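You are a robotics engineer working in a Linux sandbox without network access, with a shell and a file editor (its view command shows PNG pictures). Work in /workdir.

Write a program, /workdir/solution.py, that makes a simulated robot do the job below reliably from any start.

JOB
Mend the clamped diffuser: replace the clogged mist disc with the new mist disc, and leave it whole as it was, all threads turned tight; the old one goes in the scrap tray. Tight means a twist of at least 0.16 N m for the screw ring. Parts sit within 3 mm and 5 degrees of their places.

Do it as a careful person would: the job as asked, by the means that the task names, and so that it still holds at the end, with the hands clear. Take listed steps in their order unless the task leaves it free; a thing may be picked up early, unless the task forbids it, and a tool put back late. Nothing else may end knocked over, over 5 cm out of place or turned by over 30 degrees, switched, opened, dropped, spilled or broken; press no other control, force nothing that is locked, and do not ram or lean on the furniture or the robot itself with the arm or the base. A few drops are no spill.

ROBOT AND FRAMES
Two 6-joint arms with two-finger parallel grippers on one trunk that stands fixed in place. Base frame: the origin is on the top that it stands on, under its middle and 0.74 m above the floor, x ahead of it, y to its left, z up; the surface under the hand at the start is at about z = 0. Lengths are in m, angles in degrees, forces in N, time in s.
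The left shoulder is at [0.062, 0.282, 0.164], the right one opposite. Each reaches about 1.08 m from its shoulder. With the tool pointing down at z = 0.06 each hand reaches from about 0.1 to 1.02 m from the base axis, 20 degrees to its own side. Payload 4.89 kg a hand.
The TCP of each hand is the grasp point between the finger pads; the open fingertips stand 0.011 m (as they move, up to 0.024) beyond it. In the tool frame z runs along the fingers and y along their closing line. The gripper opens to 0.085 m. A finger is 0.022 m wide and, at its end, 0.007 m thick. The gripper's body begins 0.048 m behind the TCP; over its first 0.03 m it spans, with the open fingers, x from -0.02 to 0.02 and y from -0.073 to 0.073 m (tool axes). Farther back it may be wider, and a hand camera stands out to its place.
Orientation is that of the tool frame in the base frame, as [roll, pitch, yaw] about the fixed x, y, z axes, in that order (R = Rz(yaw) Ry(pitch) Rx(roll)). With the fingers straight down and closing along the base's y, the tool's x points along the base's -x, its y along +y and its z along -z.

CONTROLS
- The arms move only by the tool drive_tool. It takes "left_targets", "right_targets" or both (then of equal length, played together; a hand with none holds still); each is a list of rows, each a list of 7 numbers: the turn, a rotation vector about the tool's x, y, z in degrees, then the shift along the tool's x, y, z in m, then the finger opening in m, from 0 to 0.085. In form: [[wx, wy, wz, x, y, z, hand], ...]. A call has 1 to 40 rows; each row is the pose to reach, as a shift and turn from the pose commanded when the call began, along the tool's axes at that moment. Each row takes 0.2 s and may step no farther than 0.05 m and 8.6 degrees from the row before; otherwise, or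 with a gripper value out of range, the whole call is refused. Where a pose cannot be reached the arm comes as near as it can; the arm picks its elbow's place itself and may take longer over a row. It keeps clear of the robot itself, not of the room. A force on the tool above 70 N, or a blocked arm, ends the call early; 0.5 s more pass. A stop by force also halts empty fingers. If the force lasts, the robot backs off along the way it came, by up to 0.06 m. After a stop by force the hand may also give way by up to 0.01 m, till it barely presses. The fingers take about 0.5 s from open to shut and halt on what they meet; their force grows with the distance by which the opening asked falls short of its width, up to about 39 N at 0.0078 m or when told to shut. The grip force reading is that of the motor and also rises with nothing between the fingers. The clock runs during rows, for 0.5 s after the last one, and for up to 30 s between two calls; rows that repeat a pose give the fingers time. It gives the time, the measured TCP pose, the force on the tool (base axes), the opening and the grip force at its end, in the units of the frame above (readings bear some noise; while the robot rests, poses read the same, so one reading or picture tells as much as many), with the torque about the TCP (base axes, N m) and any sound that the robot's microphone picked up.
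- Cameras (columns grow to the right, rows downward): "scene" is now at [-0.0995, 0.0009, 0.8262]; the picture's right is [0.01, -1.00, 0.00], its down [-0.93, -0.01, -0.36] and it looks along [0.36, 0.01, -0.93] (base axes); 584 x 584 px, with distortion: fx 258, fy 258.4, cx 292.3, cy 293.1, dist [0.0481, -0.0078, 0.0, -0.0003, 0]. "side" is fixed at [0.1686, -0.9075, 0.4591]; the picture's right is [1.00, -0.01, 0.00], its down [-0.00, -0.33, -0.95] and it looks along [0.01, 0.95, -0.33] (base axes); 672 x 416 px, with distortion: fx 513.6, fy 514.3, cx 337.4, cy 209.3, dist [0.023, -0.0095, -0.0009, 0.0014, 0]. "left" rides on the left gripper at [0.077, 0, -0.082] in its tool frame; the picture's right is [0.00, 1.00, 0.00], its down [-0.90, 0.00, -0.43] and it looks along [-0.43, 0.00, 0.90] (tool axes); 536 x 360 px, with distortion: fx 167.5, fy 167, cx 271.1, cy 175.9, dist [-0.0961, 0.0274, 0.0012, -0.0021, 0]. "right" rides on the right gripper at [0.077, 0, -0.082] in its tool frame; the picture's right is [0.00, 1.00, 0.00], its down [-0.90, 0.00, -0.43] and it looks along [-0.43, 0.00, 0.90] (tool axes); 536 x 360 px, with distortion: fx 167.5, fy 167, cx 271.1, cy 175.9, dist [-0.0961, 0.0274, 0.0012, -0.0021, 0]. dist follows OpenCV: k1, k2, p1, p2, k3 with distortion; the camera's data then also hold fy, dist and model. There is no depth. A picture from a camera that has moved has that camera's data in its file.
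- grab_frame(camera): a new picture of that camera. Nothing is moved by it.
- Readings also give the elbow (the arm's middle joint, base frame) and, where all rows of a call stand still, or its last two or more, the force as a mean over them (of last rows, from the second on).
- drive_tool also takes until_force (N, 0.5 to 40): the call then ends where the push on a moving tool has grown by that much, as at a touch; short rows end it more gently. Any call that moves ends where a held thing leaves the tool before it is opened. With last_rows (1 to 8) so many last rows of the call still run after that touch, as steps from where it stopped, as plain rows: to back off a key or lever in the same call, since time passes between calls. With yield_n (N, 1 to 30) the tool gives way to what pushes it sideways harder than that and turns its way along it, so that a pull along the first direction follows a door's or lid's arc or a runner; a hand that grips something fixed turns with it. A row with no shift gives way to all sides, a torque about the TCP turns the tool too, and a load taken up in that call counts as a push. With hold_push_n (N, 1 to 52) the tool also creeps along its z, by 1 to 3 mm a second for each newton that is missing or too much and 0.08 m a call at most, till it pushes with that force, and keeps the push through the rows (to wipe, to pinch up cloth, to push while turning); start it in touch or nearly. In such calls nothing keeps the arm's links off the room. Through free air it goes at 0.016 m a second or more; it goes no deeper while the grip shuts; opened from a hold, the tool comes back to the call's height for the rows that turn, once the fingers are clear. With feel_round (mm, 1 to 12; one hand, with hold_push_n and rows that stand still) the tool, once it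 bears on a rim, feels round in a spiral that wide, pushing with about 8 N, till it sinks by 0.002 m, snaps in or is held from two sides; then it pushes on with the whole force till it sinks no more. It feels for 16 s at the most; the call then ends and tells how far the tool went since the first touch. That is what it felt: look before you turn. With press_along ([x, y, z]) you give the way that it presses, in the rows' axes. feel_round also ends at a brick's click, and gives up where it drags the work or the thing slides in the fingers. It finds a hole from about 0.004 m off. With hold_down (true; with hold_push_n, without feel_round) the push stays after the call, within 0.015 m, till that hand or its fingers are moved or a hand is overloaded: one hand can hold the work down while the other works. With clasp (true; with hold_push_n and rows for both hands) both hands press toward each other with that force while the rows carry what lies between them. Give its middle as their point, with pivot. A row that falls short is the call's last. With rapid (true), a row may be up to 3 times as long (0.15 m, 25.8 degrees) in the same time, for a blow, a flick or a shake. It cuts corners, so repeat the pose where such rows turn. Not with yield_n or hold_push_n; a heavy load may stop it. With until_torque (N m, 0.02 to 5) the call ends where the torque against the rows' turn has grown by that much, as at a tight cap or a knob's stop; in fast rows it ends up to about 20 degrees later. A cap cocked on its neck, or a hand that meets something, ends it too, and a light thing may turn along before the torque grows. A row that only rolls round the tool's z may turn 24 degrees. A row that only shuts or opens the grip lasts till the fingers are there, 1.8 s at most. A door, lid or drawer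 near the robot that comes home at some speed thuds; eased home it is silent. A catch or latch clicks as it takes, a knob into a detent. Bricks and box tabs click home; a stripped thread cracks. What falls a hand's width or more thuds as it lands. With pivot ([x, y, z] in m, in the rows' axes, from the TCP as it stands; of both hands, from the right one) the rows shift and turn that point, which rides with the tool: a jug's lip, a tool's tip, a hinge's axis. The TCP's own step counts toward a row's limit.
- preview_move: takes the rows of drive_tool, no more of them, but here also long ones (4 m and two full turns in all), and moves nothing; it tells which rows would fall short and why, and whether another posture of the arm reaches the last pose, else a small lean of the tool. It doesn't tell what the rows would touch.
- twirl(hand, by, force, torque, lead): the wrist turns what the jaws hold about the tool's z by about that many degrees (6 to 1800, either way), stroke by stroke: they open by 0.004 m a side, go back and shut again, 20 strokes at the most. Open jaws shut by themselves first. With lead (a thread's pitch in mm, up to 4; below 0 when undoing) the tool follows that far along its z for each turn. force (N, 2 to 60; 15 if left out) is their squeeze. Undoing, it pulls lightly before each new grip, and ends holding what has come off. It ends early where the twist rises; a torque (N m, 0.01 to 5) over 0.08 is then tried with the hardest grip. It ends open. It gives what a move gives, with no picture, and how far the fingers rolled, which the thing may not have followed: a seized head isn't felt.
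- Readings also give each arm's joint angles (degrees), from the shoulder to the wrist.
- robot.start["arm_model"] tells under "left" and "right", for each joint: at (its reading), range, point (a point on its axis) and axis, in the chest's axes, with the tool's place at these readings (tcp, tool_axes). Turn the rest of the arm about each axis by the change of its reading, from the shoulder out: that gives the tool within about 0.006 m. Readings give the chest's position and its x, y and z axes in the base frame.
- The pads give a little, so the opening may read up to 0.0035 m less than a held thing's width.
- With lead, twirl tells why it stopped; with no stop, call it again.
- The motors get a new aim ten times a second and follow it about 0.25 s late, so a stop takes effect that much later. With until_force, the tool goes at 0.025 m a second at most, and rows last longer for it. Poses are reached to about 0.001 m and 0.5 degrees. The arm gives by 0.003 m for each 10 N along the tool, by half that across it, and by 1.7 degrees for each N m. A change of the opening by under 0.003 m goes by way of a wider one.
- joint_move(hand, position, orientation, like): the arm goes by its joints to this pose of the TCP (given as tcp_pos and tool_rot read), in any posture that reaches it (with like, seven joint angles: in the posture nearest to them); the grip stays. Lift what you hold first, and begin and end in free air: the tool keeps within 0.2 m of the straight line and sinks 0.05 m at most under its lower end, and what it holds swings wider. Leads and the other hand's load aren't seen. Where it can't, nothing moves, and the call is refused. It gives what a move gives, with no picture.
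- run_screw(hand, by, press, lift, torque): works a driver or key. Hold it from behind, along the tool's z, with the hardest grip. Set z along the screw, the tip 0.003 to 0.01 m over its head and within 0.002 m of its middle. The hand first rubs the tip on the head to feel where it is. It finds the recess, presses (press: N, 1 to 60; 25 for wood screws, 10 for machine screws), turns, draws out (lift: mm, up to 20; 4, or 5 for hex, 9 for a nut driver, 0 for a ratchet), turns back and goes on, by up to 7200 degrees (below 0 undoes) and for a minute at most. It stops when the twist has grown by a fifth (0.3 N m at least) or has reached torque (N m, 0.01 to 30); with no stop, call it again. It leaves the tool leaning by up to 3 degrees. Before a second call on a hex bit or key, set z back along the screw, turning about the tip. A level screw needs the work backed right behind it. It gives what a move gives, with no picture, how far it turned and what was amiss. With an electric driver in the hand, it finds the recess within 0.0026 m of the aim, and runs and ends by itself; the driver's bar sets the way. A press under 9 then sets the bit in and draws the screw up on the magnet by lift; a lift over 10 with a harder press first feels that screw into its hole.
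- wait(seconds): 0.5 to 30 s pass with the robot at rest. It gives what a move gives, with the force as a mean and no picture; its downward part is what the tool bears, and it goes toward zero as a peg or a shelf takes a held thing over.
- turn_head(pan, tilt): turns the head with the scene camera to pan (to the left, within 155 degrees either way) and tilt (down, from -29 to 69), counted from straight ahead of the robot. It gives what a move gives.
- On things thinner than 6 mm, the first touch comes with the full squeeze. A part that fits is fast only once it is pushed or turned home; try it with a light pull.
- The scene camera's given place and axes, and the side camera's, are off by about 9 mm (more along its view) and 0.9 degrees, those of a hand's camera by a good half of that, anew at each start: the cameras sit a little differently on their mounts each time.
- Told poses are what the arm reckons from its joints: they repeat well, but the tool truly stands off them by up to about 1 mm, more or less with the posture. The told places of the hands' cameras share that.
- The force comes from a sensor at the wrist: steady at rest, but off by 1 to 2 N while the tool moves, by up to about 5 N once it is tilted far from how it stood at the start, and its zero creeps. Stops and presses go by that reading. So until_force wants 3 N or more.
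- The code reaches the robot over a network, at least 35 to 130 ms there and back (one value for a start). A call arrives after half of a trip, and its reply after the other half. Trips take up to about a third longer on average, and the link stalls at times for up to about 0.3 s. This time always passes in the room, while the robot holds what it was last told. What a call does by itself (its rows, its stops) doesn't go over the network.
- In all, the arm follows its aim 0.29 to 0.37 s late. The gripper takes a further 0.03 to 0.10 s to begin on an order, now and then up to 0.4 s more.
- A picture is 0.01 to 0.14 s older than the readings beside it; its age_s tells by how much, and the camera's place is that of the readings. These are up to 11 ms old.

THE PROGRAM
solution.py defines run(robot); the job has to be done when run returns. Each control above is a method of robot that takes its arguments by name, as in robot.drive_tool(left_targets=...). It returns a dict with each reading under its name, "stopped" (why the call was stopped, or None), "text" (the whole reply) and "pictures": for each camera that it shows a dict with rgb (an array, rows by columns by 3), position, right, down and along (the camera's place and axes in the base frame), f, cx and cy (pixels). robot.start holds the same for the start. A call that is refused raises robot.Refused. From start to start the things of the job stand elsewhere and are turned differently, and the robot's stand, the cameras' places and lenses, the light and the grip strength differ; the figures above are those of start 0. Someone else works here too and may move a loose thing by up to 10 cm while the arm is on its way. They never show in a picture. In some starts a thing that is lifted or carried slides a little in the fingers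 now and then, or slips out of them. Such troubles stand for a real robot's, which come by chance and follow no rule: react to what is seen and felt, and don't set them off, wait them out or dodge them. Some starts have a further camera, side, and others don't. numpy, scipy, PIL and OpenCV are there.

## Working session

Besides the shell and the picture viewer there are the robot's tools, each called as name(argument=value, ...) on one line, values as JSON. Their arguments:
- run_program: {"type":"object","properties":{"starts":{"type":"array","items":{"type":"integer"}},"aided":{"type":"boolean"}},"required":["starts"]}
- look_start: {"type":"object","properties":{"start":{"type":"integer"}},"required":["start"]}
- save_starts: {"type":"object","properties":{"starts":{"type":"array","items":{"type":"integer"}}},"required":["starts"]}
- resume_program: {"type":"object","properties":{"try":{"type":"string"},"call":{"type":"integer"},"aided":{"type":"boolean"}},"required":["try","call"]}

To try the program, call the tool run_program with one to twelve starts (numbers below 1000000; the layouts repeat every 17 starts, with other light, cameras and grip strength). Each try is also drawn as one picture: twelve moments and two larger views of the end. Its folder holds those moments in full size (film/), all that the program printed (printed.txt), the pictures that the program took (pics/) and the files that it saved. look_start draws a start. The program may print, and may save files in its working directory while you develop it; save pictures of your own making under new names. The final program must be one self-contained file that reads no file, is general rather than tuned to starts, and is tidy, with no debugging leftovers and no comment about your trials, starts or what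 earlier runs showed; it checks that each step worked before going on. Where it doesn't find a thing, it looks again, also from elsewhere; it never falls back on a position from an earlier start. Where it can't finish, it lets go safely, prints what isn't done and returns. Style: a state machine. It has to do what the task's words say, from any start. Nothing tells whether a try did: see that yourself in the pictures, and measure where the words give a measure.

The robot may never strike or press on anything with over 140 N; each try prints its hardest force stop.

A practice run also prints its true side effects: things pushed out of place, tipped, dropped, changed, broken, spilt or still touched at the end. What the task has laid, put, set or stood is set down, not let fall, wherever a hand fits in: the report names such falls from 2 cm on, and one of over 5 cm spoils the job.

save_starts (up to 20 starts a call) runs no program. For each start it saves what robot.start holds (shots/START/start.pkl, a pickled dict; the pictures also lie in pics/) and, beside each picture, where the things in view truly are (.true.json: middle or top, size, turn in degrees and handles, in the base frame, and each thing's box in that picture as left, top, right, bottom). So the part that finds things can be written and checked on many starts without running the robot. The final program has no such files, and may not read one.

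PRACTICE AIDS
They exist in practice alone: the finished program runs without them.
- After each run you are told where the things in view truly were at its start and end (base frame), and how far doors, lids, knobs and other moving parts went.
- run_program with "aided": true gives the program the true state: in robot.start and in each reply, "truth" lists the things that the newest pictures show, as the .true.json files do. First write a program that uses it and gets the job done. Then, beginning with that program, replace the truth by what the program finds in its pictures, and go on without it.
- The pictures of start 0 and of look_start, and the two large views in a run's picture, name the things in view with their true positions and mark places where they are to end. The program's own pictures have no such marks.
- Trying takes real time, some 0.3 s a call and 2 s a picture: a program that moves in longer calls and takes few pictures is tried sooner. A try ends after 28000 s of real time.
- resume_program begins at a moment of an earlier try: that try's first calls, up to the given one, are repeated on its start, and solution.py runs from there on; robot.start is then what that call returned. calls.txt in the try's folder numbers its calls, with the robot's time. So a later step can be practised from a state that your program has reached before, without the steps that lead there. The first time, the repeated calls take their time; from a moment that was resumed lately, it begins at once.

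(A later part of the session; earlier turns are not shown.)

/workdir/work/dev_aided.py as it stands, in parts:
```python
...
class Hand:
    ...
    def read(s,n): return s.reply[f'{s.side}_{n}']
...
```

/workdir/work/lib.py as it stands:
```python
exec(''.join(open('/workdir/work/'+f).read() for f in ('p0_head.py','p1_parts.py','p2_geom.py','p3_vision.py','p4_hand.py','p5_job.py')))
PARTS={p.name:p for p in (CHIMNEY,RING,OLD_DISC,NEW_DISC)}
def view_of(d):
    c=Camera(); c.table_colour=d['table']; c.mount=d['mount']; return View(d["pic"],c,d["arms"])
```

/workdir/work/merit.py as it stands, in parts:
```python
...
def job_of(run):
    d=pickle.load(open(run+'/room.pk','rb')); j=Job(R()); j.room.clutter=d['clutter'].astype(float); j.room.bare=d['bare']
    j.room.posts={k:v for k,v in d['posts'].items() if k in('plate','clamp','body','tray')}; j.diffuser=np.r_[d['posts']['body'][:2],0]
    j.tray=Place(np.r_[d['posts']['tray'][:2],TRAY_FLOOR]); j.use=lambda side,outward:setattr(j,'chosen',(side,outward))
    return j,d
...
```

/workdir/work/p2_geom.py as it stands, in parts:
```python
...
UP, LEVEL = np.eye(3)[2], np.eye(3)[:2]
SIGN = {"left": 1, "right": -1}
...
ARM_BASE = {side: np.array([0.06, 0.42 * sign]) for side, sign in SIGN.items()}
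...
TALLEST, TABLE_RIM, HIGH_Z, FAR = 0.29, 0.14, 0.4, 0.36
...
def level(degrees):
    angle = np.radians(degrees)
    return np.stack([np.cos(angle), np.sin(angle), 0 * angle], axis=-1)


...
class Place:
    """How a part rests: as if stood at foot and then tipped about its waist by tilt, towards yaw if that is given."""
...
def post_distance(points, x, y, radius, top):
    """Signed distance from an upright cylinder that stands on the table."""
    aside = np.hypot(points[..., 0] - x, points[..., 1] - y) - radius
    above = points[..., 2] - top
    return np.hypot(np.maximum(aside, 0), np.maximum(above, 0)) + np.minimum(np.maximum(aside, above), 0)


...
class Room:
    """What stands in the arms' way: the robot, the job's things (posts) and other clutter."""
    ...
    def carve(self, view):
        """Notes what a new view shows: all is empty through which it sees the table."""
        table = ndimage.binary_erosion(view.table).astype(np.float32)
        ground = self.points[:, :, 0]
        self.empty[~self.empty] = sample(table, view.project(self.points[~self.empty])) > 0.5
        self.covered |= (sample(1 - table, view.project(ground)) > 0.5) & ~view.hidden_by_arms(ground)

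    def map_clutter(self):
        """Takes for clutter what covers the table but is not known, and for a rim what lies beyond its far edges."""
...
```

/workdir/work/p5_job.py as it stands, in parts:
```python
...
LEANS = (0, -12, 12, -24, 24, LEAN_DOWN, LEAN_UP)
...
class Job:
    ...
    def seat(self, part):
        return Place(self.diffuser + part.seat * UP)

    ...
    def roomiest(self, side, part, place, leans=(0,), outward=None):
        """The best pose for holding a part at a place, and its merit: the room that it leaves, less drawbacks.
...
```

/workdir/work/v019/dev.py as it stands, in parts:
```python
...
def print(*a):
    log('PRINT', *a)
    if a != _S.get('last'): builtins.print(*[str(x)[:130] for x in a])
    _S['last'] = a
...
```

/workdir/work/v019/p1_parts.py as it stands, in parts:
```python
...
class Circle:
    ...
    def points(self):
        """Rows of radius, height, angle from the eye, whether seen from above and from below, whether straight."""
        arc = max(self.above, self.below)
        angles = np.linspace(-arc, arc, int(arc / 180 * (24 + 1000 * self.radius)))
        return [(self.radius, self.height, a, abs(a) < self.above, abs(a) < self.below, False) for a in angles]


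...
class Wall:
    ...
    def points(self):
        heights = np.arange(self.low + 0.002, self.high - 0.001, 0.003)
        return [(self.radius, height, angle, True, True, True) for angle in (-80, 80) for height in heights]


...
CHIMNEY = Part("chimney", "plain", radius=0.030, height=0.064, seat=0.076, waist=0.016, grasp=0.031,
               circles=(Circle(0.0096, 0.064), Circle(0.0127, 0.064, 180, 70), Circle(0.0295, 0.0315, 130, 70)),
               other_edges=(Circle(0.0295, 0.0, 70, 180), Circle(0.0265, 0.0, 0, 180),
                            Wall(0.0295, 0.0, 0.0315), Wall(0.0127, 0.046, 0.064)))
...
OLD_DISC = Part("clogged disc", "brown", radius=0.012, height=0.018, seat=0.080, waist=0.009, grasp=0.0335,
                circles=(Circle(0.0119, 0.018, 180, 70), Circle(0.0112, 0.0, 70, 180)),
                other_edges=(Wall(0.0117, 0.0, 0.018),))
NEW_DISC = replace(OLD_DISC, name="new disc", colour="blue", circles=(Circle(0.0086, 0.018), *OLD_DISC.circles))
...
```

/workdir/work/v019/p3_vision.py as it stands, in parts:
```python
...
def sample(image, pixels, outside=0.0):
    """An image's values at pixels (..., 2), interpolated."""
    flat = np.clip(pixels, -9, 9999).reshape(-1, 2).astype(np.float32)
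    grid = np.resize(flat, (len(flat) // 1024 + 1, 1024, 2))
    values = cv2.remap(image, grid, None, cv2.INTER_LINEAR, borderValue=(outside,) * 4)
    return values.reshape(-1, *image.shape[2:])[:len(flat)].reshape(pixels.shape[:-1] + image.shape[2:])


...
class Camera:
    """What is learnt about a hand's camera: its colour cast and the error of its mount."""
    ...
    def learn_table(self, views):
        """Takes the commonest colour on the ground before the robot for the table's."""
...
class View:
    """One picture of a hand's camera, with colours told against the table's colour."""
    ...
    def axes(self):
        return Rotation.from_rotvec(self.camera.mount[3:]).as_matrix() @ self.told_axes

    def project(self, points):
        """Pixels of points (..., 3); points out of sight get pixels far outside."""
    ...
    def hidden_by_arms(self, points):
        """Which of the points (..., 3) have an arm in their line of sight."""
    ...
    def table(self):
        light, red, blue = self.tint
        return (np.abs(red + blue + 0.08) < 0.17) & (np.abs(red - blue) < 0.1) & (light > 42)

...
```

View /workdir/work/v.png

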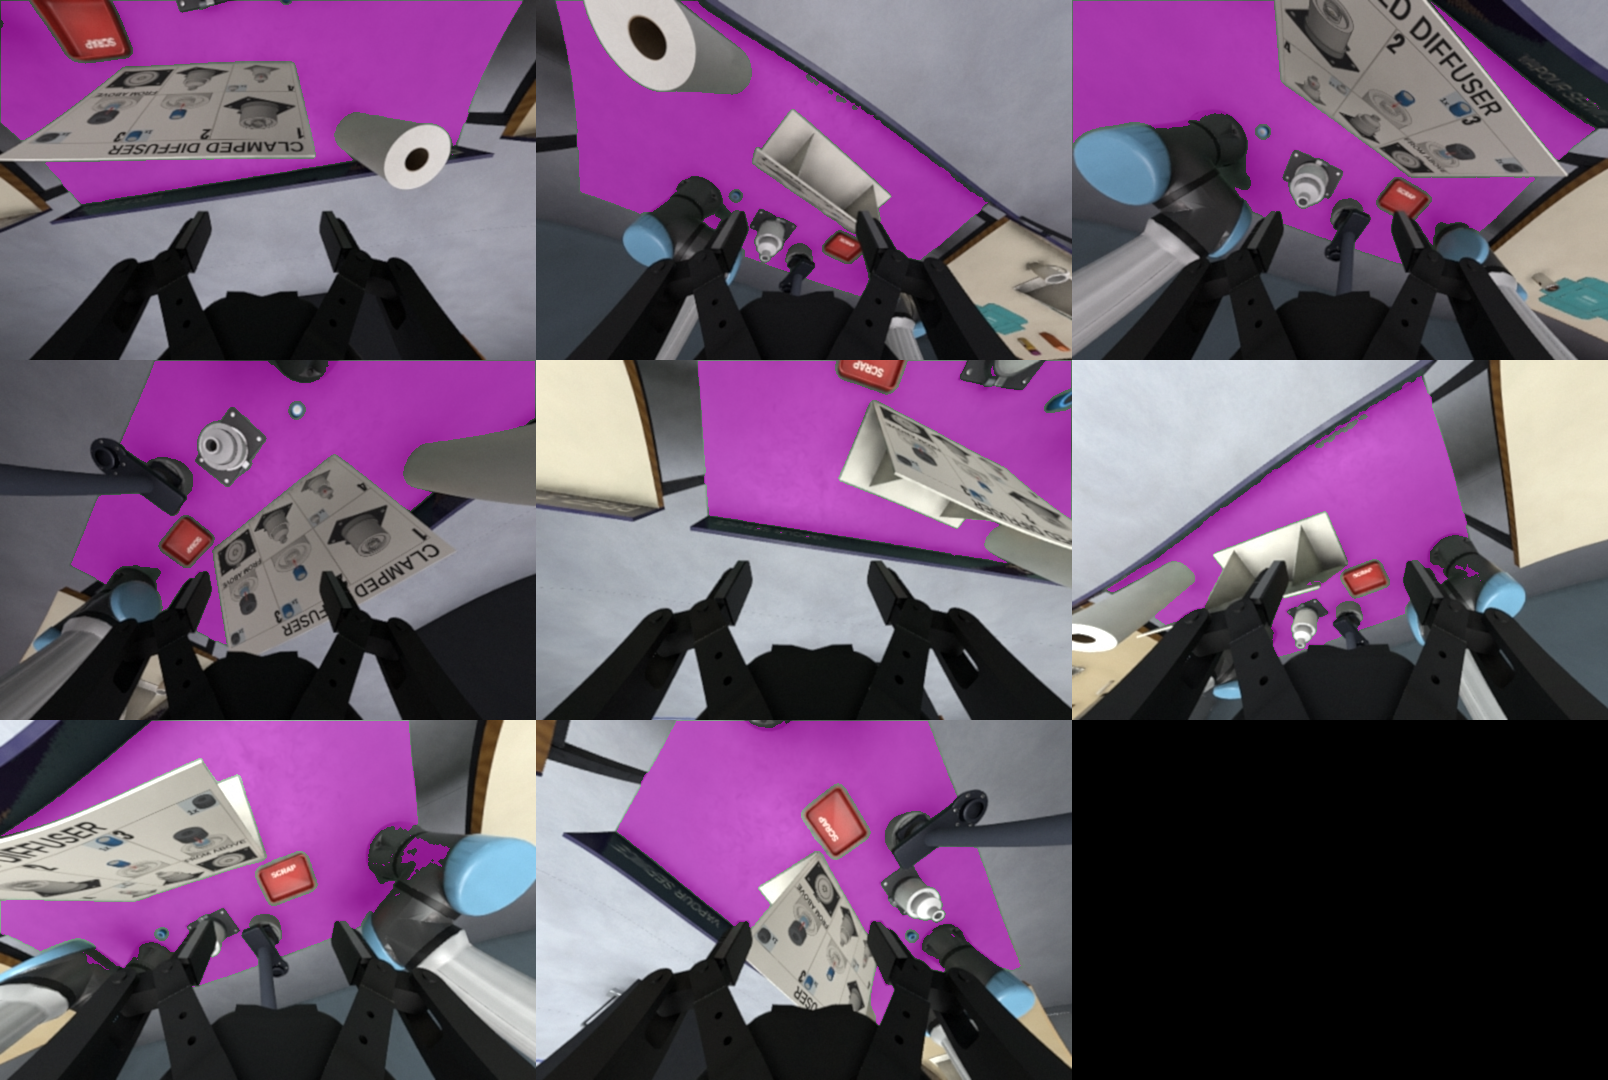

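```bash
cd /workdir/work; cat > leaf.py <<'E'
from merit import *
import os
def load(run):
    fs=sorted(glob.glob(run+'/00[1-8]_survey.pkl')); ds=[pickle.load(open(f,'rb')) for f in fs]; T={}
    for d in ds:
        for t in d['truth']: T[t['name']]=t
    vs=[]
    for side in SIGN:
        c=Camera(); v=[View(d['pic'],c,d.get('arms',{})) for d in ds if d['side']==side]; c.learn_table(v); vs+=v
    return vs,T
def sheet(t,depth=0.125,n=(22,15)):
    c=np.array(t['centre'])*[1,1,0]; a=level(t['yaw']); b=level(t['yaw']+90)
    if b@(c-[0.1,0,0])<0 and abs(c[0])>0.2: b=-b
    u,v=np.meshgrid(np.linspace(-0.21,0.21,n[0]),np.linspace(0,1,n[1]))
    return c+u[...,None]*a+(v*depth-0.0965)[...,None]*b+(v*0.265)[...,None]*UP
if __name__=='__main__':
    vs,T=load('../runs/'+sys.argv[1]); ims=[]
    for v in vs:
        im=v.rgb.astype(np.uint8)[...,::-1].copy(); S=sheet(T['leaflet'])
        for p in v.project(np.r_[S[0],S[-1],S[:,0],S[:,-1]]): cv2.circle(im,tuple(int(x) for x in p),2,(0,0,255),-1)
        ims.append(im)
    cv2.imwrite('v.png',np.vstack([np.hstack(ims[i:i+3]) for i in (0,5)]))
E
python3 leaf.py 020_start39; for r in ../runs/01[4-9]_start* ../runs/020_start*; do ls $r/008_survey.pkl 2>/dev/null; done | wc -l
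```

```text
70
```

View /workdir/work/v.png

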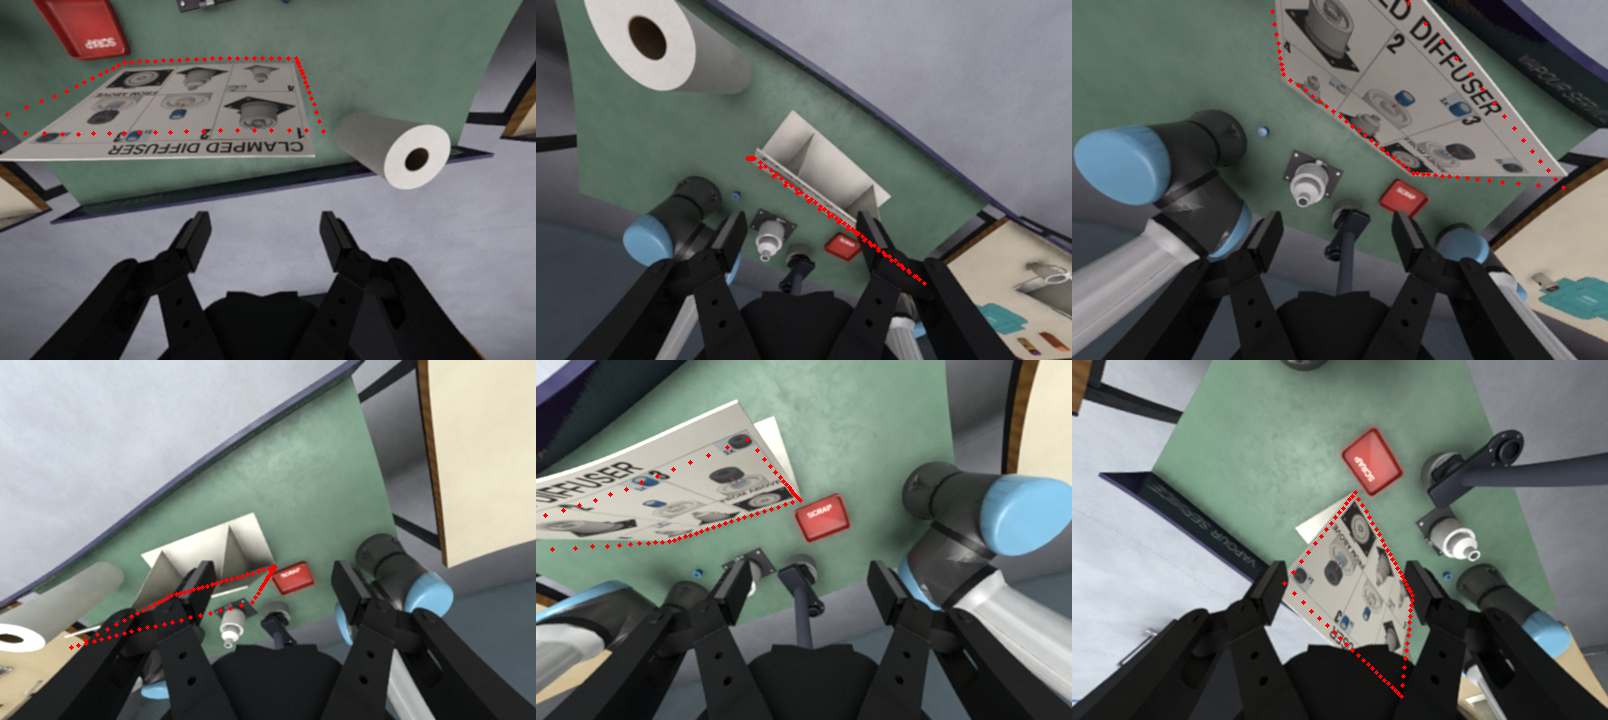

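```bash
cd /workdir/work; cat > leaf2.py <<'E'
from leaf import *
from multiprocessing import Pool
def build(vs,T,posts,margin,mode):
    room=Room(); room.posts=posts
    for view in vs:
        if margin is None: room.carve(view); continue
        free=cv2.distanceTransform(view.table.astype(np.uint8),cv2.DIST_L2,3)
        pts=room.points[~room.empty]
        need=1.5+np.minimum(pts[:,2],margin)*view.focal[0]/np.maximum((pts-view.position)@view.axes[2],0.02)
        room.empty[~room.empty]=sample(free,view.project(pts))>need
        ground=room.points[:,:,0]; table=ndimage.binary_erosion(view.table).astype(np.float32)
        room.covered|=(sample(1-table,view.project(ground))>0.5)&~view.hidden_by_arms(ground)
    self=room
    if mode=='col': room.map_clutter(); return room
    bare = self.empty[:, :, 0]
    patches, _ = ndimage.label(ndimage.binary_opening(bare, iterations=2))
    seen = (patches == 1 + np.argmax(np.bincount(patches.ravel(), minlength=2)[1:])).astype(np.uint8)
    top = cv2.fillConvexPoly(seen, cv2.convexHull(cv2.findNonZero(seen)), 1) > 0
    posts = [(0.0, 0.0, 0.05, 1.0), *[(*base, 0.08, 1.0) for base in ARM_BASE.values()], *self.posts.values()]
    known = np.minimum.reduce([post_distance(self.points[:, :, 0], *post) for post in posts]) < 0.035
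    footprint = ndimage.binary_opening(top & self.covered & ~bare & ~known, iterations=2)
    beyond = ~top & (post_distance(self.points[:, :, 0], *self.posts["body"]) > FAR)
    heights=ndimage.maximum_filter(np.maximum(TALLEST*footprint,TABLE_RIM*beyond),size=7)*~known
    filled = (self.points[..., 2] < heights[..., None] - 1e-6) & ~self.empty
    lab,_=ndimage.label(filled); filled=np.isin(lab,np.unique(lab[:,:,0])[1:])
    self.clutter = self.CELL * (ndimage.distance_transform_edt(~filled) - 0.5); self.bare = self.CELL * ndimage.distance_transform_edt(bare)
    return room
VAR=[(None,'col'),(0.006,'col'),(0.012,'col'),(0.0,'con'),(0.006,'con'),(0.012,'con')]
def one(run):
    vs,T=load(run); j,d=job_of(run); out=[]
    if 'leaflet' not in T: return run,None
    S=sheet(T['leaflet'],0.148)
    for m,mode in VAR:
        room=build(vs,T,dict(j.room.posts),m,mode); room.arms=j.room.arms; j.room=room
        g=ndimage.map_coordinates(room.clutter,np.moveaxis((S-room.CORNER)/0.01,-1,0),order=1,cval=1.0)
        mer=min(max(j.roomiest(s,p,pl,outward=95)[1] for s in SIGN) for p,pl in((CHIMNEY,j.seat(CHIMNEY)),(OLD_DISC,j.tray)))
        nd=max(j.roomiest(s,NEW_DISC,Place(np.array(T['mist disc']['centre'])*[1,1,0]),LEANS,o)[1] for s in SIGN for o in (95,145)) if 'mist disc' in T else np.nan
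        out.append((g.max()*1000,(room.clutter[45:100,30:130]<0).sum()/1000,mer*1000,nd*1000))
        np.save('/tmp/c_%s_%s_%s.npy'%(run[8:],m,mode),room.clutter.astype(np.float16))
    return run,np.array(out)
if __name__=='__main__':
  runs=sorted(glob.glob('../runs/020_start*')+glob.glob('../runs/015_start*'))
  with Pool(2) as P:
    for run,o in P.imap(one,runs):
        if o is not None: print(run[8:].ljust(12),' | '.join('%3.0f %2.0f %3.0f %3.0f'%tuple(x) for x in o),flush=True)
E
time python3 leaf2.py
```

```text
015_start29   19 16  25  25 |   6 19  25  25 |   5 22  25  25 |   6 17  25  25 |   6 21  25  25 |   5 24 -154  25
015_start30    7 14  25   1 |   3 17  25   1 |   3 20  25   1 |   7 15  25   1 |   3 18 -150   1 |   3 21 -2162   1
015_start31    5 15  25  25 |   4 18  25  25 |   4 21  25  25 |   4 17  25  25 |   4 19  14  25 |   4 22   3  25
015_start32    5 14  25  25 |   5 16  25  25 |   5 18  25  25 |   5 14  25  25 |   5 16  25  25 |   5 19  22  25
015_start33    6 11  25  25 |   6 13  25  25 |   5 15  25  25 |   6 11  25  25 |   6 13  25  25 |   5 15  25  25
015_start34   31 14  25  18 |  10 17  25  18 |   2 20   1  18 |   5 15  25  18 |   2 18   1  18 |   2 22 -2161  18
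015_start35    7 13  25  25 |   5 16  25  25 |   5 18  25  25 |   7 14  25  25 |   5 16  25  25 |   5 18  25  25
015_start36    8 16  25  16 |   8 19  25  16 |   8 21  25  16 |   8 16  25  16 |   8 19  25  16 |   8 22  25  16
015_start37   48 15  25 -44 |  34 19  25 -44 |  34 22  25 -44 |  34 17  25 -44 |  34 20  25 -44 |  34 23   3 -44
015_start39   66 15  25 -39 |  30 17  25 -39 |  30 20  25 -39 |  30 15  25 -39 |  30 18  25 -39 |  30 21  25 -39
015_start40   65 13  25  10 |   8 16  25   0 |   7 19  24 -29 |  10 14  25  10 |   8 17  25   0 |   7 21 -2160 -30
020_start0    28 14  25  18 |   6 17  20  18 |   6 20   1  18 |   7 15  25  18 |   6 18  25  18 |   6 22 -2161  18
020_start10   12 17  25  25 |  10 20  25  25 |   9 23  25  25 |  10 18  25  25 |  10 20  25  25 |   9 23  25  25
020_start11    9 14  25  18 |   4 16  25  18 |   4 19  25  18 |   5 14  25  18 |   4 17  25  18 |   4 19  25  18
020_start12   22 16  25  25 |   6 19  25  25 |   6 22  25  25 |   9 17  25  25 |   6 20  25  25 |   6 24 -2171  25
020_start13    7 14  25   1 |   7 17  25   1 |   5 20  25   1 |   7 15  25   1 |   7 18  25   1 |   5 21 -2163   1
020_start2    15 15  25  16 |   8 18  25  16 |   8 21  25  16 |   8 16  25  16 |   8 19  25  16 |   8 22  25  16
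020_start30    7 14  25   1 |   3 17  25   1 |   3 20  25   1 |   7 15  25   1 |   3 18 -151   1 |   3 21 -2162   1
020_start37   48 15  25 -44 |  34 19  25 -44 |  34 22  25 -44 |  34 16  25 -44 |  34 20  25 -44 |  34 23   3 -44
020_start39   54 15  25 -39 |  30 18  25 -39 |  30 21  25 -39 |  30 16  25 -39 |  30 19  25 -39 |  30 22  25 -39
020_start5    39 16  25 -39 |  30 19  25 -39 |  30 22  25 -39 |  30 17  25 -39 |  30 20  25 -39 |  30 23  25 -39
020_start7    43 16  25  25 |  13 18  25  25 |   5 21  25  25 |   7 16  25  25 |   7 20  25  25 |   5 23  25  25
020_start8    33 15  25  25 |   6 18  25  25 |   6 20  25  25 |   7 16  25  25 |   6 18  25  25 |   6 20 -152  25
real	3m8.944s
user	5m47.956s
sys	0m18.842s
```

```bash
cd /workdir/work; python3 - <<'E'
s=open('leaf2.py').read()
s=s.replace("    if mode=='col': room.map_clutter(); return room\n","")
s=s.replace("    heights=ndimage.maximum_filter(np.maximum(TALLEST*footprint,TABLE_RIM*beyond),size=7)*~known\n","    H=np.minimum(np.cumprod(~self.empty, axis=2).sum(2) * self.CELL, TALLEST) if mode=='col' else TALLEST\n    heights=ndimage.maximum_filter(np.maximum(H*footprint,TABLE_RIM*beyond),size=7)\n")
s=s.replace("    lab,_=ndimage.label(filled); filled","    if mode=='con': lab,_=ndimage.label(filled); filled")
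s=s.replace("VAR=[(None,'col'),(0.006,'col'),(0.012,'col'),(0.0,'con'),(0.006,'con'),(0.012,'con')]","VAR=[(0.006,'col'),(0.009,'col'),(0.0,'con'),(0.003,'con')]")
s=s.replace("S=sheet(T['leaflet'],0.148)","S=sheet(T['leaflet'],0.148)[2:]")
s=s.replace("        np.save('/tmp","        #np.save('/tmp")
s=s.replace("glob.glob('../runs/020_start*')+glob.glob('../runs/015_start*'))","{r.split('_')[1]:r for r in sorted(glob.glob('../runs/01[4-9]_start*')+glob.glob('../runs/020_start*'))}.values())")
open('leaf2.py','w').write(s)
E
rm /tmp/c_0*; time python3 leaf2.py
```

```text
015_start29    4 19  25  25 |  -3 21  25  25 |   5 17  25  25 |  -1 19  25  25
015_start31   -1 18  25  25 |  -4 20  25  25 |   4 17  25  25 |  -0 18  25  25
015_start32   -1 16  25  25 |  -5 17  25  25 |   4 14  25  25 |   1 15  25  25
015_start33   -4 13  25  25 |  -5 14  25  25 |   4 11  25  25 |  -2 12  25  25
015_start34   10 17  25  18 |  -4 19   1  18 |   5 15  25  18 |   1 16  25  18
015_start35   -3 16  25  25 |  -5 17  25  25 |   3 14  25  25 |   1 15  25  25
015_start36    2 20  25  16 |  -3 21  25  16 |   5 17  25  16 |   3 19  25  16multiprocessing.pool.RemoteTraceback: 
"""
Traceback (most recent call last):
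  File "/workdir/work/leaf2.py", line 30, in one
    vs,T=load(run); j,d=job_of(run); out=[]
         ~~~~^^^^^
  File "/workdir/work/leaf.py", line 9, in load
    c=Camera(); v=[View(d['pic'],c,d.get('arms',{})) for d in ds if d['side']==side]; c.learn_table(v); vs+=v
                                                                                      ~~~~~~~~~~~~~^^^
  File "<string>", line 469, in learn_table
ValueError: need at least one array to concatenate
"""

The above exception was the direct cause of the following exception:

Traceback (most recent call last):
  File "/workdir/work/leaf2.py", line 44, in <module>
    for run,o in P.imap(one,runs):
                 ~~~~~~^^^^^^^^^^
ValueError: need at least one array to concatenate

real	0m44.639s
user	1m21.542s
sys	0m4.645s
```

```bash
cd /workdir/runs; for s in 12 37; do echo == $s; sed -n '/DROP screw/,$p' 020_start$s/log.txt | grep -v "touch  *$" | cut -c1-200 | head -34; done
```

```text
== 12
  232 DROP screw ring [  0.0805   0.2334   0.1046  41.7007 -38.    ]
  233 remove_ring () TROUBLE TEST DROP screw ring
  233 PRINT While unscrewing the ring: TEST DROP screw ring.
  236    sightings 15 []
  241       truth 16 screw ring ([0.149, 0.315, 0.011], 180)
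  254    sightings 18 [[0.05, 0.08, 0.08], [0.05, 0.12, 0.08], [0.09, 0.12, 0.08], [0.09, 0.08, 0.08]]
  254 choose_grasp  (screw ring, P[0.05 0.08 0.08] t0 yNone) -> [ 0.05    0.08    0.1085 86.7007  0.    ] cpu0.1
  258    locate 19 see [0.0645 0.0911 0.08  ] d [14.5 11.1  0. ] q0.38
  273    recognise 4 (P[0.061  0.0974 0.0802] t164 y-176, 0.4008)
  273 examine  (screw ring, [0.05 0.08 0.08]) -> None cpu6.4
  273 choose_grasp  (screw ring, P[0.05 0.12 0.08] t0 yNone) -> [  0.05     0.12     0.1085 -78.2993   0.    ] cpu0.1
  284    locate 24 see [0.0699 0.1099 0.08  ] d [ 19.9 -10.1   0. ] q0.27
  302    recognise 4 (P[0.0632 0.1061 0.0805] t166 y138, 0.4069)
  302 examine  (screw ring, [0.05 0.12 0.08]) -> None cpu6.4
  302 choose_grasp  (screw ring, P[0.09 0.12 0.08] t0 yNone) -> [ 0.09    0.12    0.1085 86.7007  0.    ] cpu0.1
  311    locate 29 see [0.0684 0.0923 0.08  ] d [-21.6 -27.7   0. ] q0.29
  326    recognise 4 (P[0.0681 0.109  0.0808] t163 y119, 0.3359)
  326 examine  (screw ring, [0.09 0.12 0.08]) -> None cpu5.3
  387    sightings 41 [[0.15, 0.31, 0.0], [0.11, 0.1, 0.08], [0.07, 0.17, 0.0], [-0.14, 0.09, 0.0]]
  387 choose_grasp  (screw ring, P[0.15 0.31 0.  ] t0 yNone) -> [  0.1563   0.3009   0.0242 -55.1798  50.    ] cpu0.4
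  398    locate 42 see [0.1498 0.3148 0.    ] d [-0.2  4.8  0. ] q0.67
  416    recognise 4 (P[0.1498 0.3149 0.0004] t0 yNone, 0.7015)
  416 examine  (screw ring, [0.15 0.31 0.  ]) -> P[0.1498 0.3149 0.0004] t0 yNone cpu8.1
  416 search  (screw ring) -> P[0.1498 0.3149 0.0004] t0 yNone cpu27.9
  416 choose_grasp  (screw ring, P[0.1498 0.3149 0.0004] t0 yNone) -> [  0.1541   0.3063   0.0268 116.2627 -40.    ] cpu0.4
  425    locate 47 see [0.1498 0.3146 0.0004] d [-0.1 -0.3  0. ] q0.57
  433 lift  (screw ring, P[0.1498 0.3146 0.0004] t0 yNone) -> None cpu0.0
  433 free_spot  () -> (P[0.2  0.06 0.  ] t0 yNone, [  0.1969   0.0509   0.0263  71.206  -40.3   ]) cpu1.2
  445 choose_grasp  (screw ring, P[0.2  0.06 0.  ] t0 yNone) -> [ 0.2     0.06    0.0285 71.6407  0.    ] cpu0.4
  448       truth 48 screw ring ([0.202, 0.06, 0.011], 180)
  448    locate 48 see [0.2016 0.0599 0.    ] d [ 1.6 -0.1  0. ] q0.57
  453    locate 49 see [0.2017 0.06   0.    ] d [0.1 0.1 0. ] q0.59
  456 lift  (screw ring, P[0.2016 0.0599 0.    ] t0 yNone) -> None cpu0.0
  456 free_spot  () -> (P[0.18 0.   0.  ] t0 yNone, [ 0.18   -0.0001  0.0285 71.6407 -0.3   ]) cpu1.1
== 37
  428 DROP screw ring [  0.0821   0.2308   0.1032  41.3958 -38.    ]
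  429 remove_ring () TROUBLE TEST DROP screw ring
  429 PRINT While unscrewing the ring: TEST DROP screw ring.
  432    sightings 32 []
  437       truth 33 screw ring ([0.161, 0.298, 0.011], 180)
  450    sightings 35 [[0.24, 0.11, 0.0], [0.25, 0.24, 0.0], [0.16, 0.3, 0.0], [0.09, 0.12, 0.08]]
  450 choose_grasp  (screw ring, P[0.24 0.11 0.  ] t0 yNone) -> [  0.24     0.11     0.0285 -37.9077   0.    ] cpu0.4
  456    locate 36 see [0.2537 0.097  0.    ] d [ 13.7 -13.    0. ] q0.15
  474    recognise 4 (P[0.2593 0.0953 0.0129] t39 y-42, 0.2677)
  474 examine  (screw ring, [0.24 0.11 0.  ]) -> None cpu5.2
  474 choose_grasp  (screw ring, P[0.25 0.24 0.  ] t0 yNone) -> [0.25   0.24   0.0285 2.3445 0.    ] cpu0.5
  487    locate 41 see [0.2692 0.2158 0.    ] d [ 19.2 -24.2   0. ] q0.18
  503    recognise 4 (P[0.2706 0.2062 0.0125] t83 y-10, 0.3839)
  503 examine  (screw ring, [0.25 0.24 0.  ]) -> None cpu6.9
  520 choose_grasp  (screw ring, P[0.16 0.3  0.  ] t0 yNone) -> [ 0.16    0.3     0.0285 86.4701  0.    ] cpu0.4
  537    locate 46 see [0.1611 0.2994 0.    ] d [ 1.1 -0.6  0. ] q0.54
  550    recognise 4 (P[ 0.1613  0.2999 -0.0002] t0 yNone, 0.6398)
  550 examine  (screw ring, [0.16 0.3  0.  ]) -> P[ 0.1613  0.2999 -0.0002] t0 yNone cpu10.9
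  550 search  (screw ring) -> P[ 0.1613  0.2999 -0.0002] t0 yNone cpu23.5
  550 choose_grasp  (screw ring, P[ 0.1613  0.2999 -0.0002] t0 yNone) -> [ 0.1613  0.2999  0.0283 86.3701  0.    ] cpu0.5
  562    locate 51 see [ 0.1612  0.299  -0.0002] d [-0.1 -0.9  0. ] q0.51
  570 lift  (screw ring, P[ 0.1612  0.299  -0.0002] t0 yNone) -> None cpu0.0
  570 free_spot  () -> (P[0.18 0.18 0.  ] t0 yNone, [ 0.18    0.18    0.0285 86.3993 -0.1   ]) cpu1.4
  581 remove_ring  () -> scrap_old_disc cpu26.0
  592 choose_grasp  (clogged disc, P[0.0704 0.1005 0.08  ] t0 yNone) -> [  0.0704   0.1005   0.1135 -63.3592   0.    ] cpu0.2
  604       truth 52 screw ring ([0.18, 0.18, 0.011], 180)
  604    locate 52 see [0.0702 0.1009 0.08  ] d [-0.2  0.4  0. ] q0.68
  611 lift  (clogged disc, P[0.0702 0.1009 0.08  ] t0 yNone) -> None cpu0.0
  615       truth 53 clogged mist disc ([0.124, -0.179, 0.093], 1)
  626       truth 54 clogged mist disc ([0.124, -0.179, 0.013], 0)
  626       truth 54 scrap tray ([0.12, -0.181, 0.013], 0)
  626    locate 54 see [ 0.1241 -0.179   0.004 ] d [ 0.6 -1.   0. ] q0.93
  626 scrap_old_disc  () -> insert_new_disc cpu3.4
  626 choose_grasp  (new disc, P[0.067  0.2985 0.    ] t0 yNone) -> [  0.076    0.2847   0.0267 -56.6961  50.    ] cpu0.5
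```

```bash
cd /workdir/runs; sed -n '/^  418 /,/^  447/p' 020_start5/log.txt | cut -c1-200; sed -n '/^  274 /,/^  289/p' 020_start5/log.txt | cut -c1-200; echo == 7;  sed -n '/DROP screw/,$p' 020_start7/log.txt | cut -c1-200 | head -42; grep -A3 -B3 "found no way" 020_start7/log.txt 020_start2/log.txt | cut -c1-330;  echo == 8;  sed -n '/DROP screw/,$p' 020_start8/log.txt | cut -c1-200 | grep -v "locate\|choose\|examine" | head -30
```

```text
  418       truth 33 mist disc ([0.148, 0.336, 0.009], 0)
  418    locate 33 see [0.1079 0.3164 0.0218] d [-0.2  0.8  0. ] q0.73
  427 lift  (screw ring, P[ 0.1079  0.3164 -0.0002] t180 yNone) -> None cpu0.0
  427 free_spot  () -> (P[-0.04  0.28  0.  ] t180 yNone, [ -0.0457   0.2832   0.0284 -29.1    -24.3   ]) cpu1.8
  437    stop right [-0.0457, 0.2847, 0.0472] [0.2, 1.9, 1.6] 0.0451 stopped in row 3 (right hand): touch  
  437 remove_ring () TROUBLE something is under the screw ring
  437 PRINT While unscrewing the ring: something is under the screw ring.
  439 free_spot  () -> (P[-0.08  0.36  0.  ] t180 yNone, [ -0.0816   0.3537   0.0284  75.9    -24.3   ]) cpu1.3
  447    stop right [-0.0818, 0.354, 0.047] [-0.1, 0.5, 0.5] 0.0451 stopped in row 4 (right hand): touch  
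  274    locate 23 see [0.1071 0.316  0.0218] d [-0.5  0.3  0. ] q0.72
  278    stop left [0.1194, 0.3012, 0.0377] [-0.7, 0.8, 4.2] 0.0643 stopped in row 8 (left hand): touch  
  280 choose_grasp  (screw ring, P[ 0.1071  0.316  -0.0002] t180 yNone) -> [  0.1141   0.3075   0.0241 -50.6433  50.    ] cpu0.5
  289       truth 24 mist disc ([0.15, 0.329, 0.009], 0)
== 7
  229 DROP screw ring [ 0.0907  0.0605  0.089  26.1998 50.    ]
  231 remove_ring () TROUBLE TEST DROP screw ring
  231 PRINT While unscrewing the ring: TEST DROP screw ring.
  238       truth 16 screw ring ([0.05, 0.047, 0.011], 0)
  251    sightings 18 [[0.05, 0.05, 0.0], [0.12, 0.12, 0.08], [0.15, 0.08, 0.0], [-0.1, 0.13, 0.0]]
  251 choose_grasp  (screw ring, P[0.05 0.05 0.  ] t0 yNone) -> [ 0.0506  0.0534  0.0289 79.6768 12.    ] cpu0.3
  255    locate 19 see [0.0741 0.0766 0.    ] d [24.1 26.6  0. ] q0.18
  272    recognise 4 (P[ 0.0495  0.0474 -0.0001] t0 yNone, 0.8017)
  272 examine  (screw ring, [0.05 0.05 0.  ]) -> P[ 0.0495  0.0474 -0.0001] t0 yNone cpu8.8
  272 search  (screw ring) -> P[ 0.0495  0.0474 -0.0001] t0 yNone cpu9.1
  301    locate 24 calibrate [0.1222 0.1564 0.    ] d [2.4 6.  0. ] q0.85
  318    calib [0.1202 0.1505 0.    ] q0.80 [ 0.  -5.4 -0.  -2.5  0.2 -0.1]
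  318 choose_grasp  (screw ring, P[ 0.0495  0.0474 -0.0001] t0 yNone) -> [ 0.0512  0.0536  0.0284 74.6336 24.    ] cpu4.6
  328    locate 29 see [ 0.0498  0.0473 -0.0001] d [ 0.4 -0.1  0. ] q0.69
  331    follow right False [ 0.0516  0.0535  0.0284 74.6336 24.    ] err [ 0.001   0.0056  0.0155  0.0067 -0.2   ] ["right hand out of reach, approached as far as the arm can: row 6 (row 6: the arm w
  333 choose_grasp  (screw ring, P[ 0.0498  0.0473 -0.0001] t0 yNone) -> [ 0.0516  0.0535  0.0284 74.5844 24.    ] cpu0.5
  335    locate 30 see [ 0.0499  0.0473 -0.0001] d [0.1 0.  0. ] q0.80
  339    follow right False [ 0.0517  0.0535  0.0284 74.5844 24.    ] err [ 0.0013  0.0053  0.0128  0.0561 -0.1   ] ["right hand out of reach, approached as far as the arm can: row 6 (row 6: the arm w
  340 choose_grasp  (screw ring, P[ 0.0499  0.0473 -0.0001] t0 yNone) -> [ 0.0517  0.0535  0.0284 74.5731 24.    ] cpu0.5
  342    locate 31 see [ 0.05    0.0473 -0.0001] d [ 0. -0.  0.] q0.73
  346    follow right False [ 0.0517  0.0535  0.0284 74.5731 24.    ] err [ 0.001   0.0061  0.0131  0.0674 -0.1   ] ["right hand out of reach, approached as far as the arm can: row 6 (row 6: the arm w
  348 choose_grasp  (screw ring, P[ 0.05    0.0473 -0.0001] t0 yNone) -> [ 0.0517  0.0535  0.0284 74.5685 24.    ] cpu0.5
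  350    locate 32 see [ 0.0499  0.0475 -0.0001] d [-0.   0.2  0. ] q0.73
  357    follow right False [ 0.0527  0.0553  0.053  74.7785 23.9   ] err [ 0.0001  0.0003 -0.0184  0.      0.    ] ["right hand out of reach, approached as far as the arm can: row 1 (row 1: the arm w
  357 lift (screw ring, P[ 0.0499  0.0475 -0.0001] t0 yNone) TROUBLE the screw ring did not come free
  357 remove_ring () TROUBLE the screw ring did not come free
  357 PRINT While unscrewing the ring: the screw ring did not come free.
  358    follow right False [ 0.0528  0.0556  0.0646 74.7785 23.9   ] err [ 0.      0.     -0.0299  0.      0.    ] ["right hand out of reach, approached as far as the arm can: row 1 (row 1: the arm w
  358 free_spot  () -> (P[-0.04  0.18  0.  ] t0 yNone, [-0.0383  0.1862  0.0285 74.7785 23.9   ]) cpu2.0
  363    stop right [-0.0387, 0.1859, 0.043] [1.1, 0.5, 0.5] 0.0382 stopped in row 7 (right hand): the held thing left the tool  
  363 remove_ring () TROUBLE the screw ring slipped out of the fingers
  363 PRINT While unscrewing the ring: the screw ring slipped out of the fingers.
  366    sightings 32 []
  370       truth 33 screw ring ([-0.024, 0.144, 0.011], 0)
  383    sightings 35 [[-0.02, 0.14, 0.0], [0.12, 0.12, 0.08], [0.1, 0.17, 0.08], [0.14, 0.17, 0.08]]
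  394 choose_grasp  (screw ring, P[-0.02  0.14  0.  ] t0 yNone) -> [ -0.02     0.14     0.0285 -75.2215   0.    ] cpu0.3
  406    locate 36 see [-0.024   0.1452  0.    ] d [-4.   5.2  0. ] q0.97
  406 examine  (screw ring, [-0.02  0.14  0.  ]) -> P[-0.024   0.1452  0.    ] t0 yNone cpu0.7
  406 search  (screw ring) -> P[-0.024   0.1452  0.    ] t0 yNone cpu1.2
  406 choose_grasp  (screw ring, P[-0.024   0.1452  0.    ] t0 yNone) -> [ -0.024    0.1452   0.0285 -75.2215   0.    ] cpu0.4
  408    locate 37 see [-0.0241  0.1449  0.    ] d [-0.  -0.3  0. ] q0.98
  416 lift  (screw ring, P[-0.0241  0.1449  0.    ] t0 yNone) -> None cpu0.0
020_start7/log.txt-  601    locate 55 see [-0.0396  0.1814  0.    ] d [0.  0.1 0. ] q0.95
020_start7/log.txt-  604 lift  (screw ring, P[-0.0396  0.1813  0.    ] t0 yNone) -> None cpu0.0
020_start7/log.txt-  608    stop left [0.0757, 0.1459, 0.14] [-5.7, -0.8, 19.0] 0.0441 stopped in row 7 (left hand): the held thing left the tool  
020_start7/log.txt:  608 set_on_ring () TROUBLE the left arm found no way through
020_start7/log.txt:  608 PRINT While setting the ring on its thread: the left arm found no way through.
020_start7/log.txt-  617       truth 56 mist disc ([0.12, 0.149, 0.089], 0)
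020_start7/log.txt-  617       truth 56 screw ring ([0.101, 0.149, 0.101], 129)
020_start7/log.txt-  630    sightings 58 [[0.09, 0.15, 0.08], [0.15, 0.15, 0.08], [-0.1, 0.14, 0.0], [0.3, 0.19, 0.0]]
--
020_start2/log.txt-  473 search  (new disc) -> P[0.0514 0.0742 0.    ] t0 yNone cpu2.4
020_start2/log.txt-  473 choose_grasp  (new disc, P[0.0514 0.0742 0.    ] t0 yNone) -> [   0.0388    0.0847    0.0267 -219.7993   50.    ] cpu0.5
020_start2/log.txt-  479    follow left False [   0.0214    0.0992    0.0457 -219.7993   50.    ] err [ 0.0004 -0.0002  0.0431  0.2523 -0.1   ] ["left hand out of reach, approached as far as the arm can: row 22 (row 22: the arm would meet the robot's body; short by 0.012 m and 0.0 degrees)"]
020_start2/log.txt:  479 insert_new_disc () TROUBLE the left arm found no way through
020_start2/log.txt:  479 PRINT While putting in the new disc: the left arm found no way through.
020_start2/log.txt-  494 choose_grasp  (new disc, P[0.0514 0.0742 0.    ] t0 yNone) -> [  0.0433   0.0857   0.0297 -54.7993 -40.    ] cpu0.5
020_start2/log.txt-  507    locate 41 see [0.0525 0.071  0.    ] d [ 1.  -3.2  0. ] q0.74
020_start2/log.txt-  511    locate 42 see [0.0521 0.0713 0.    ] d [-0.4  0.3  0. ] q0.71
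== 8
  218 DROP screw ring [  0.2008  -0.0023   0.0937  94.9094 -38.    ]
  219 remove_ring () TROUBLE TEST DROP screw ring
  219 PRINT While unscrewing the ring: TEST DROP screw ring.
  232       truth 17 screw ring ([0.058, 0.304, 0.023], 90)
  240    sightings 18 [[0.16, 0.05, 0.08], [0.16, -0.01, 0.0], [-0.1, 0.14, 0.0], [-0.1, -0.17, 0.0]]
  259    recognise 4 (P[0.1262 0.0548 0.0809] t169 y19, 0.3269)
  288    recognise 4 (P[0.1618 0.0122 0.0121] t83 y142, 0.2237)
  315    recognise 4 (P[-0.1034  0.1519  0.011 ] t69 y179, 0.1977)
  339    sightings 36 [[0.1, 0.03, 0.08], [0.14, 0.07, 0.08], [-0.1, 0.08, 0.0], [-0.11, 0.14, 0.0]]
  356    recognise 4 (P[0.1109 0.0472 0.0792] t169 y-143, 0.3578)
  381    recognise 4 (P[0.1229 0.0578 0.0821] t164 y41, 0.2994)
  410    recognise 4 (P[-0.1172  0.1093  0.0099] t107 y-179, 0.2476)
  431       truth 52 screw ring ([0.057, 0.304, 0.023], 90)
  471    sightings 59 [[0.16, 0.04, 0.08], [-0.1, 0.03, 0.0], [-0.1, 0.07, 0.0], [0.11, -0.02, 0.0]]
  495    recognise 4 (P[0.1276 0.055  0.08  ] t165 y51, 0.3743)
  530       truth 67 screw ring ([0.056, 0.304, 0.023], 90)
  537    calib [0.1205 0.0505 0.    ] q0.86 [ 2.1  2.2  0.1 -1.6 -6.6 -1.4]
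  581    recognise 4 (P[-0.1272  0.038   0.013 ] t61 y1, 0.2852)
  641    recognise 4 (P[-0.1273  0.0792  0.0168] t62 y-1, 0.2958)
  707    sightings 87 [[0.16, 0.05, 0.08], [0.1, 0.03, 0.08], [-0.1, 0.03, 0.0], [-0.1, 0.14, 0.0]]
  732    recognise 4 (P[0.1249 0.0577 0.0807] t164 y69, 0.3625)
  759    recognise 4 (P[0.1108 0.0461 0.0799] t168 y-134, 0.3791)
  838    recognise 4 (P[-0.1294  0.03    0.0177] t60 y0, 0.1690)
  838 PRINT While unscrewing the ring: the screw ring is lost.
  854 PRINT Not done: unscrewing the ring; putting the clogged disc in the scrap tray; putting in the new disc; setting the ring on its thread; tightening the ring; putting back the chimney.
```

```bash
cd /workdir/work; sed -i "s#for r in sorted(glob.glob('../runs/01\[4-9\]_start\*')+glob.glob('../runs/020_start\*'))}#for r in sorted(glob.glob('../runs/01[4-9]_start*')+glob.glob('../runs/020_start*')) if os.path.exists(r+'/008_survey.pkl')}#" leaf2.py; time python3 leaf2.py
```

```text
015_start29    4 19  25  25 |  -3 21  25  25 |   5 17  25  25 |  -1 19  25  25
015_start31   -1 18  25  25 |  -4 20  25  25 |   4 17  25  25 |  -0 18  25  25
015_start32   -1 16  25  25 |  -5 17  25  25 |   4 14  25  25 |   1 15  25  25
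015_start33   -4 13  25  25 |  -5 14  25  25 |   4 11  25  25 |  -2 12  25  25
015_start34   10 17  25  18 |  -4 19   1  18 |   5 15  25  18 |   1 16  25  18
015_start35   -3 16  25  25 |  -5 17  25  25 |   3 14  25  25 |   1 15  25  25
015_start36    2 20  25  16 |  -3 21  25  16 |   5 17  25  16 |   3 19  25  16
015_start40    1 16  25   0 |   1 18  25 -29 |   7 14  25  10 |   5 15  25   5
019_start1     1 16  25  25 |  -1 17  25  25 |   4 14  25  25 |   3 15  25  25
019_start27   -2 20  25  25 |  -3 22  25  25 |   6 18  25  25 |   2 19  25  25
019_start28    2 18  25  18 |  -1 19  25  18 |   6 16  25  18 |   3 17  25  18
019_start3    31 19  24 -44 |  13 21  23 -44 |   9 17  25 -44 |   7 19  25 -44
019_start6     4 17  25 -29 |   3 18  25 -29 |   8 14  25   0 |   6 16  25   0
020_start0    -1 17  20  18 |  -2 19   9  18 |   7 15  25  18 |   3 16  25  18
020_start10    4 20  25  25 |   1 21  25  25 |  10 18  25  25 |   6 19  25  25
020_start11   -3 17  25  18 |  -5 18  25  18 |   2 15  25  18 |  -1 16  25  18
020_start12    4 19  25  25 |   0 20  25  25 |   9 17  25  25 |   5 19  25  25
020_start13    0 17  25   1 |   0 19  25   1 |   7 15  25   1 |   4 16  25   1
020_start2     2 20  25  16 |  -3 21  25  16 |   6 17  25  16 |   3 19  25  16
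020_start30    0 17  25   1 |  -3 19  25   1 |   7 15  25   1 |   1 16  25   1
020_start37   28 19  24 -44 |   8 21  24 -44 |   5 17  25 -44 |   3 18  25 -44
020_start39   22 19  25 -39 |  15 20  25 -39 |  16 16  25 -39 |   9 18  25 -39
020_start5    16 20  25 -39 |  10 21  25 -39 |   9 17  25 -39 |   7 19  25 -39
020_start7    13 20  25  25 |  -4 21  25  25 |   3 17  25  25 |   2 19  25  25
020_start8     1 18  25  25 |  -1 19  25  25 |   6 16  25  25 |   3 17  25  25
real	2m0.279s
user	3m43.179s
sys	0m12.209s
```

```bash
cd /workdir/work; cat > leaf3.py <<'E'
from leaf2 import *
ims=[]
for run in ('020_start30','015_start34','015_start40'):
  run='../runs/'+run; vs,T=load(run); j,d=job_of(run); row=[]
  for m in (0.003,0.006,0.012):
    room=build(vs,T,dict(j.room.posts),m,'con'); room.arms=j.room.arms; j.room=room
    print(run,m,[[round(float(j.roomiest(s,p,pl,outward=95)[1]),3) for s in SIGN] for p,pl in((CHIMNEY,j.seat(CHIMNEY)),(OLD_DISC,j.tray))])
    f=room.clutter<0; h=(f*np.arange(1,35)).max(2)*0.01
    im=cv2.applyColorMap((h/0.3*255).clip(0,255).astype(np.uint8),cv2.COLORMAP_JET); im[h==0]=255
    im=cv2.resize(im[::-1,::-1],None,fx=4,fy=4,interpolation=cv2.INTER_NEAREST)
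    P=lambda x,y:(int((0.8-y)*400)-2,int((0.7-x)*400)-2)
    for n,(x,y,r,t) in j.room.posts.items(): cv2.circle(im,P(x,y),int(r*400),(0,0,0),1)
    S=sheet(T['leaflet'],0.148)
    for p in np.r_[S[0],S[-1],S[:,0],S[:,-1]]: cv2.circle(im,P(*p[:2]),1,(0,0,0),-1)
    row.append(im[30:330,60:560])
  ims.append(np.hstack(row))
cv2.imwrite('v.png',np.vstack(ims))
E
python3 leaf3.py
```

```text
../runs/020_start30 0.003 [[0.024, 0.025], [0.025, -3.15]]
../runs/020_start30 0.006 [[0.024, 0.025], [-0.151, -3.15]]
../runs/020_start30 0.012 [[0.024, 0.025], [-2.162, -3.15]]
../runs/015_start34 0.003 [[0.024, 0.025], [0.025, -3.15]]
../runs/015_start34 0.006 [[0.024, 0.025], [0.001, -3.15]]
../runs/015_start34 0.012 [[0.024, 0.025], [-2.161, -3.15]]
../runs/015_start40 0.003 [[0.024, 0.025], [0.025, -3.15]]
../runs/015_start40 0.006 [[0.024, 0.025], [0.025, -3.15]]
../runs/015_start40 0.012 [[0.024, 0.025], [-2.16, -3.15]]
```

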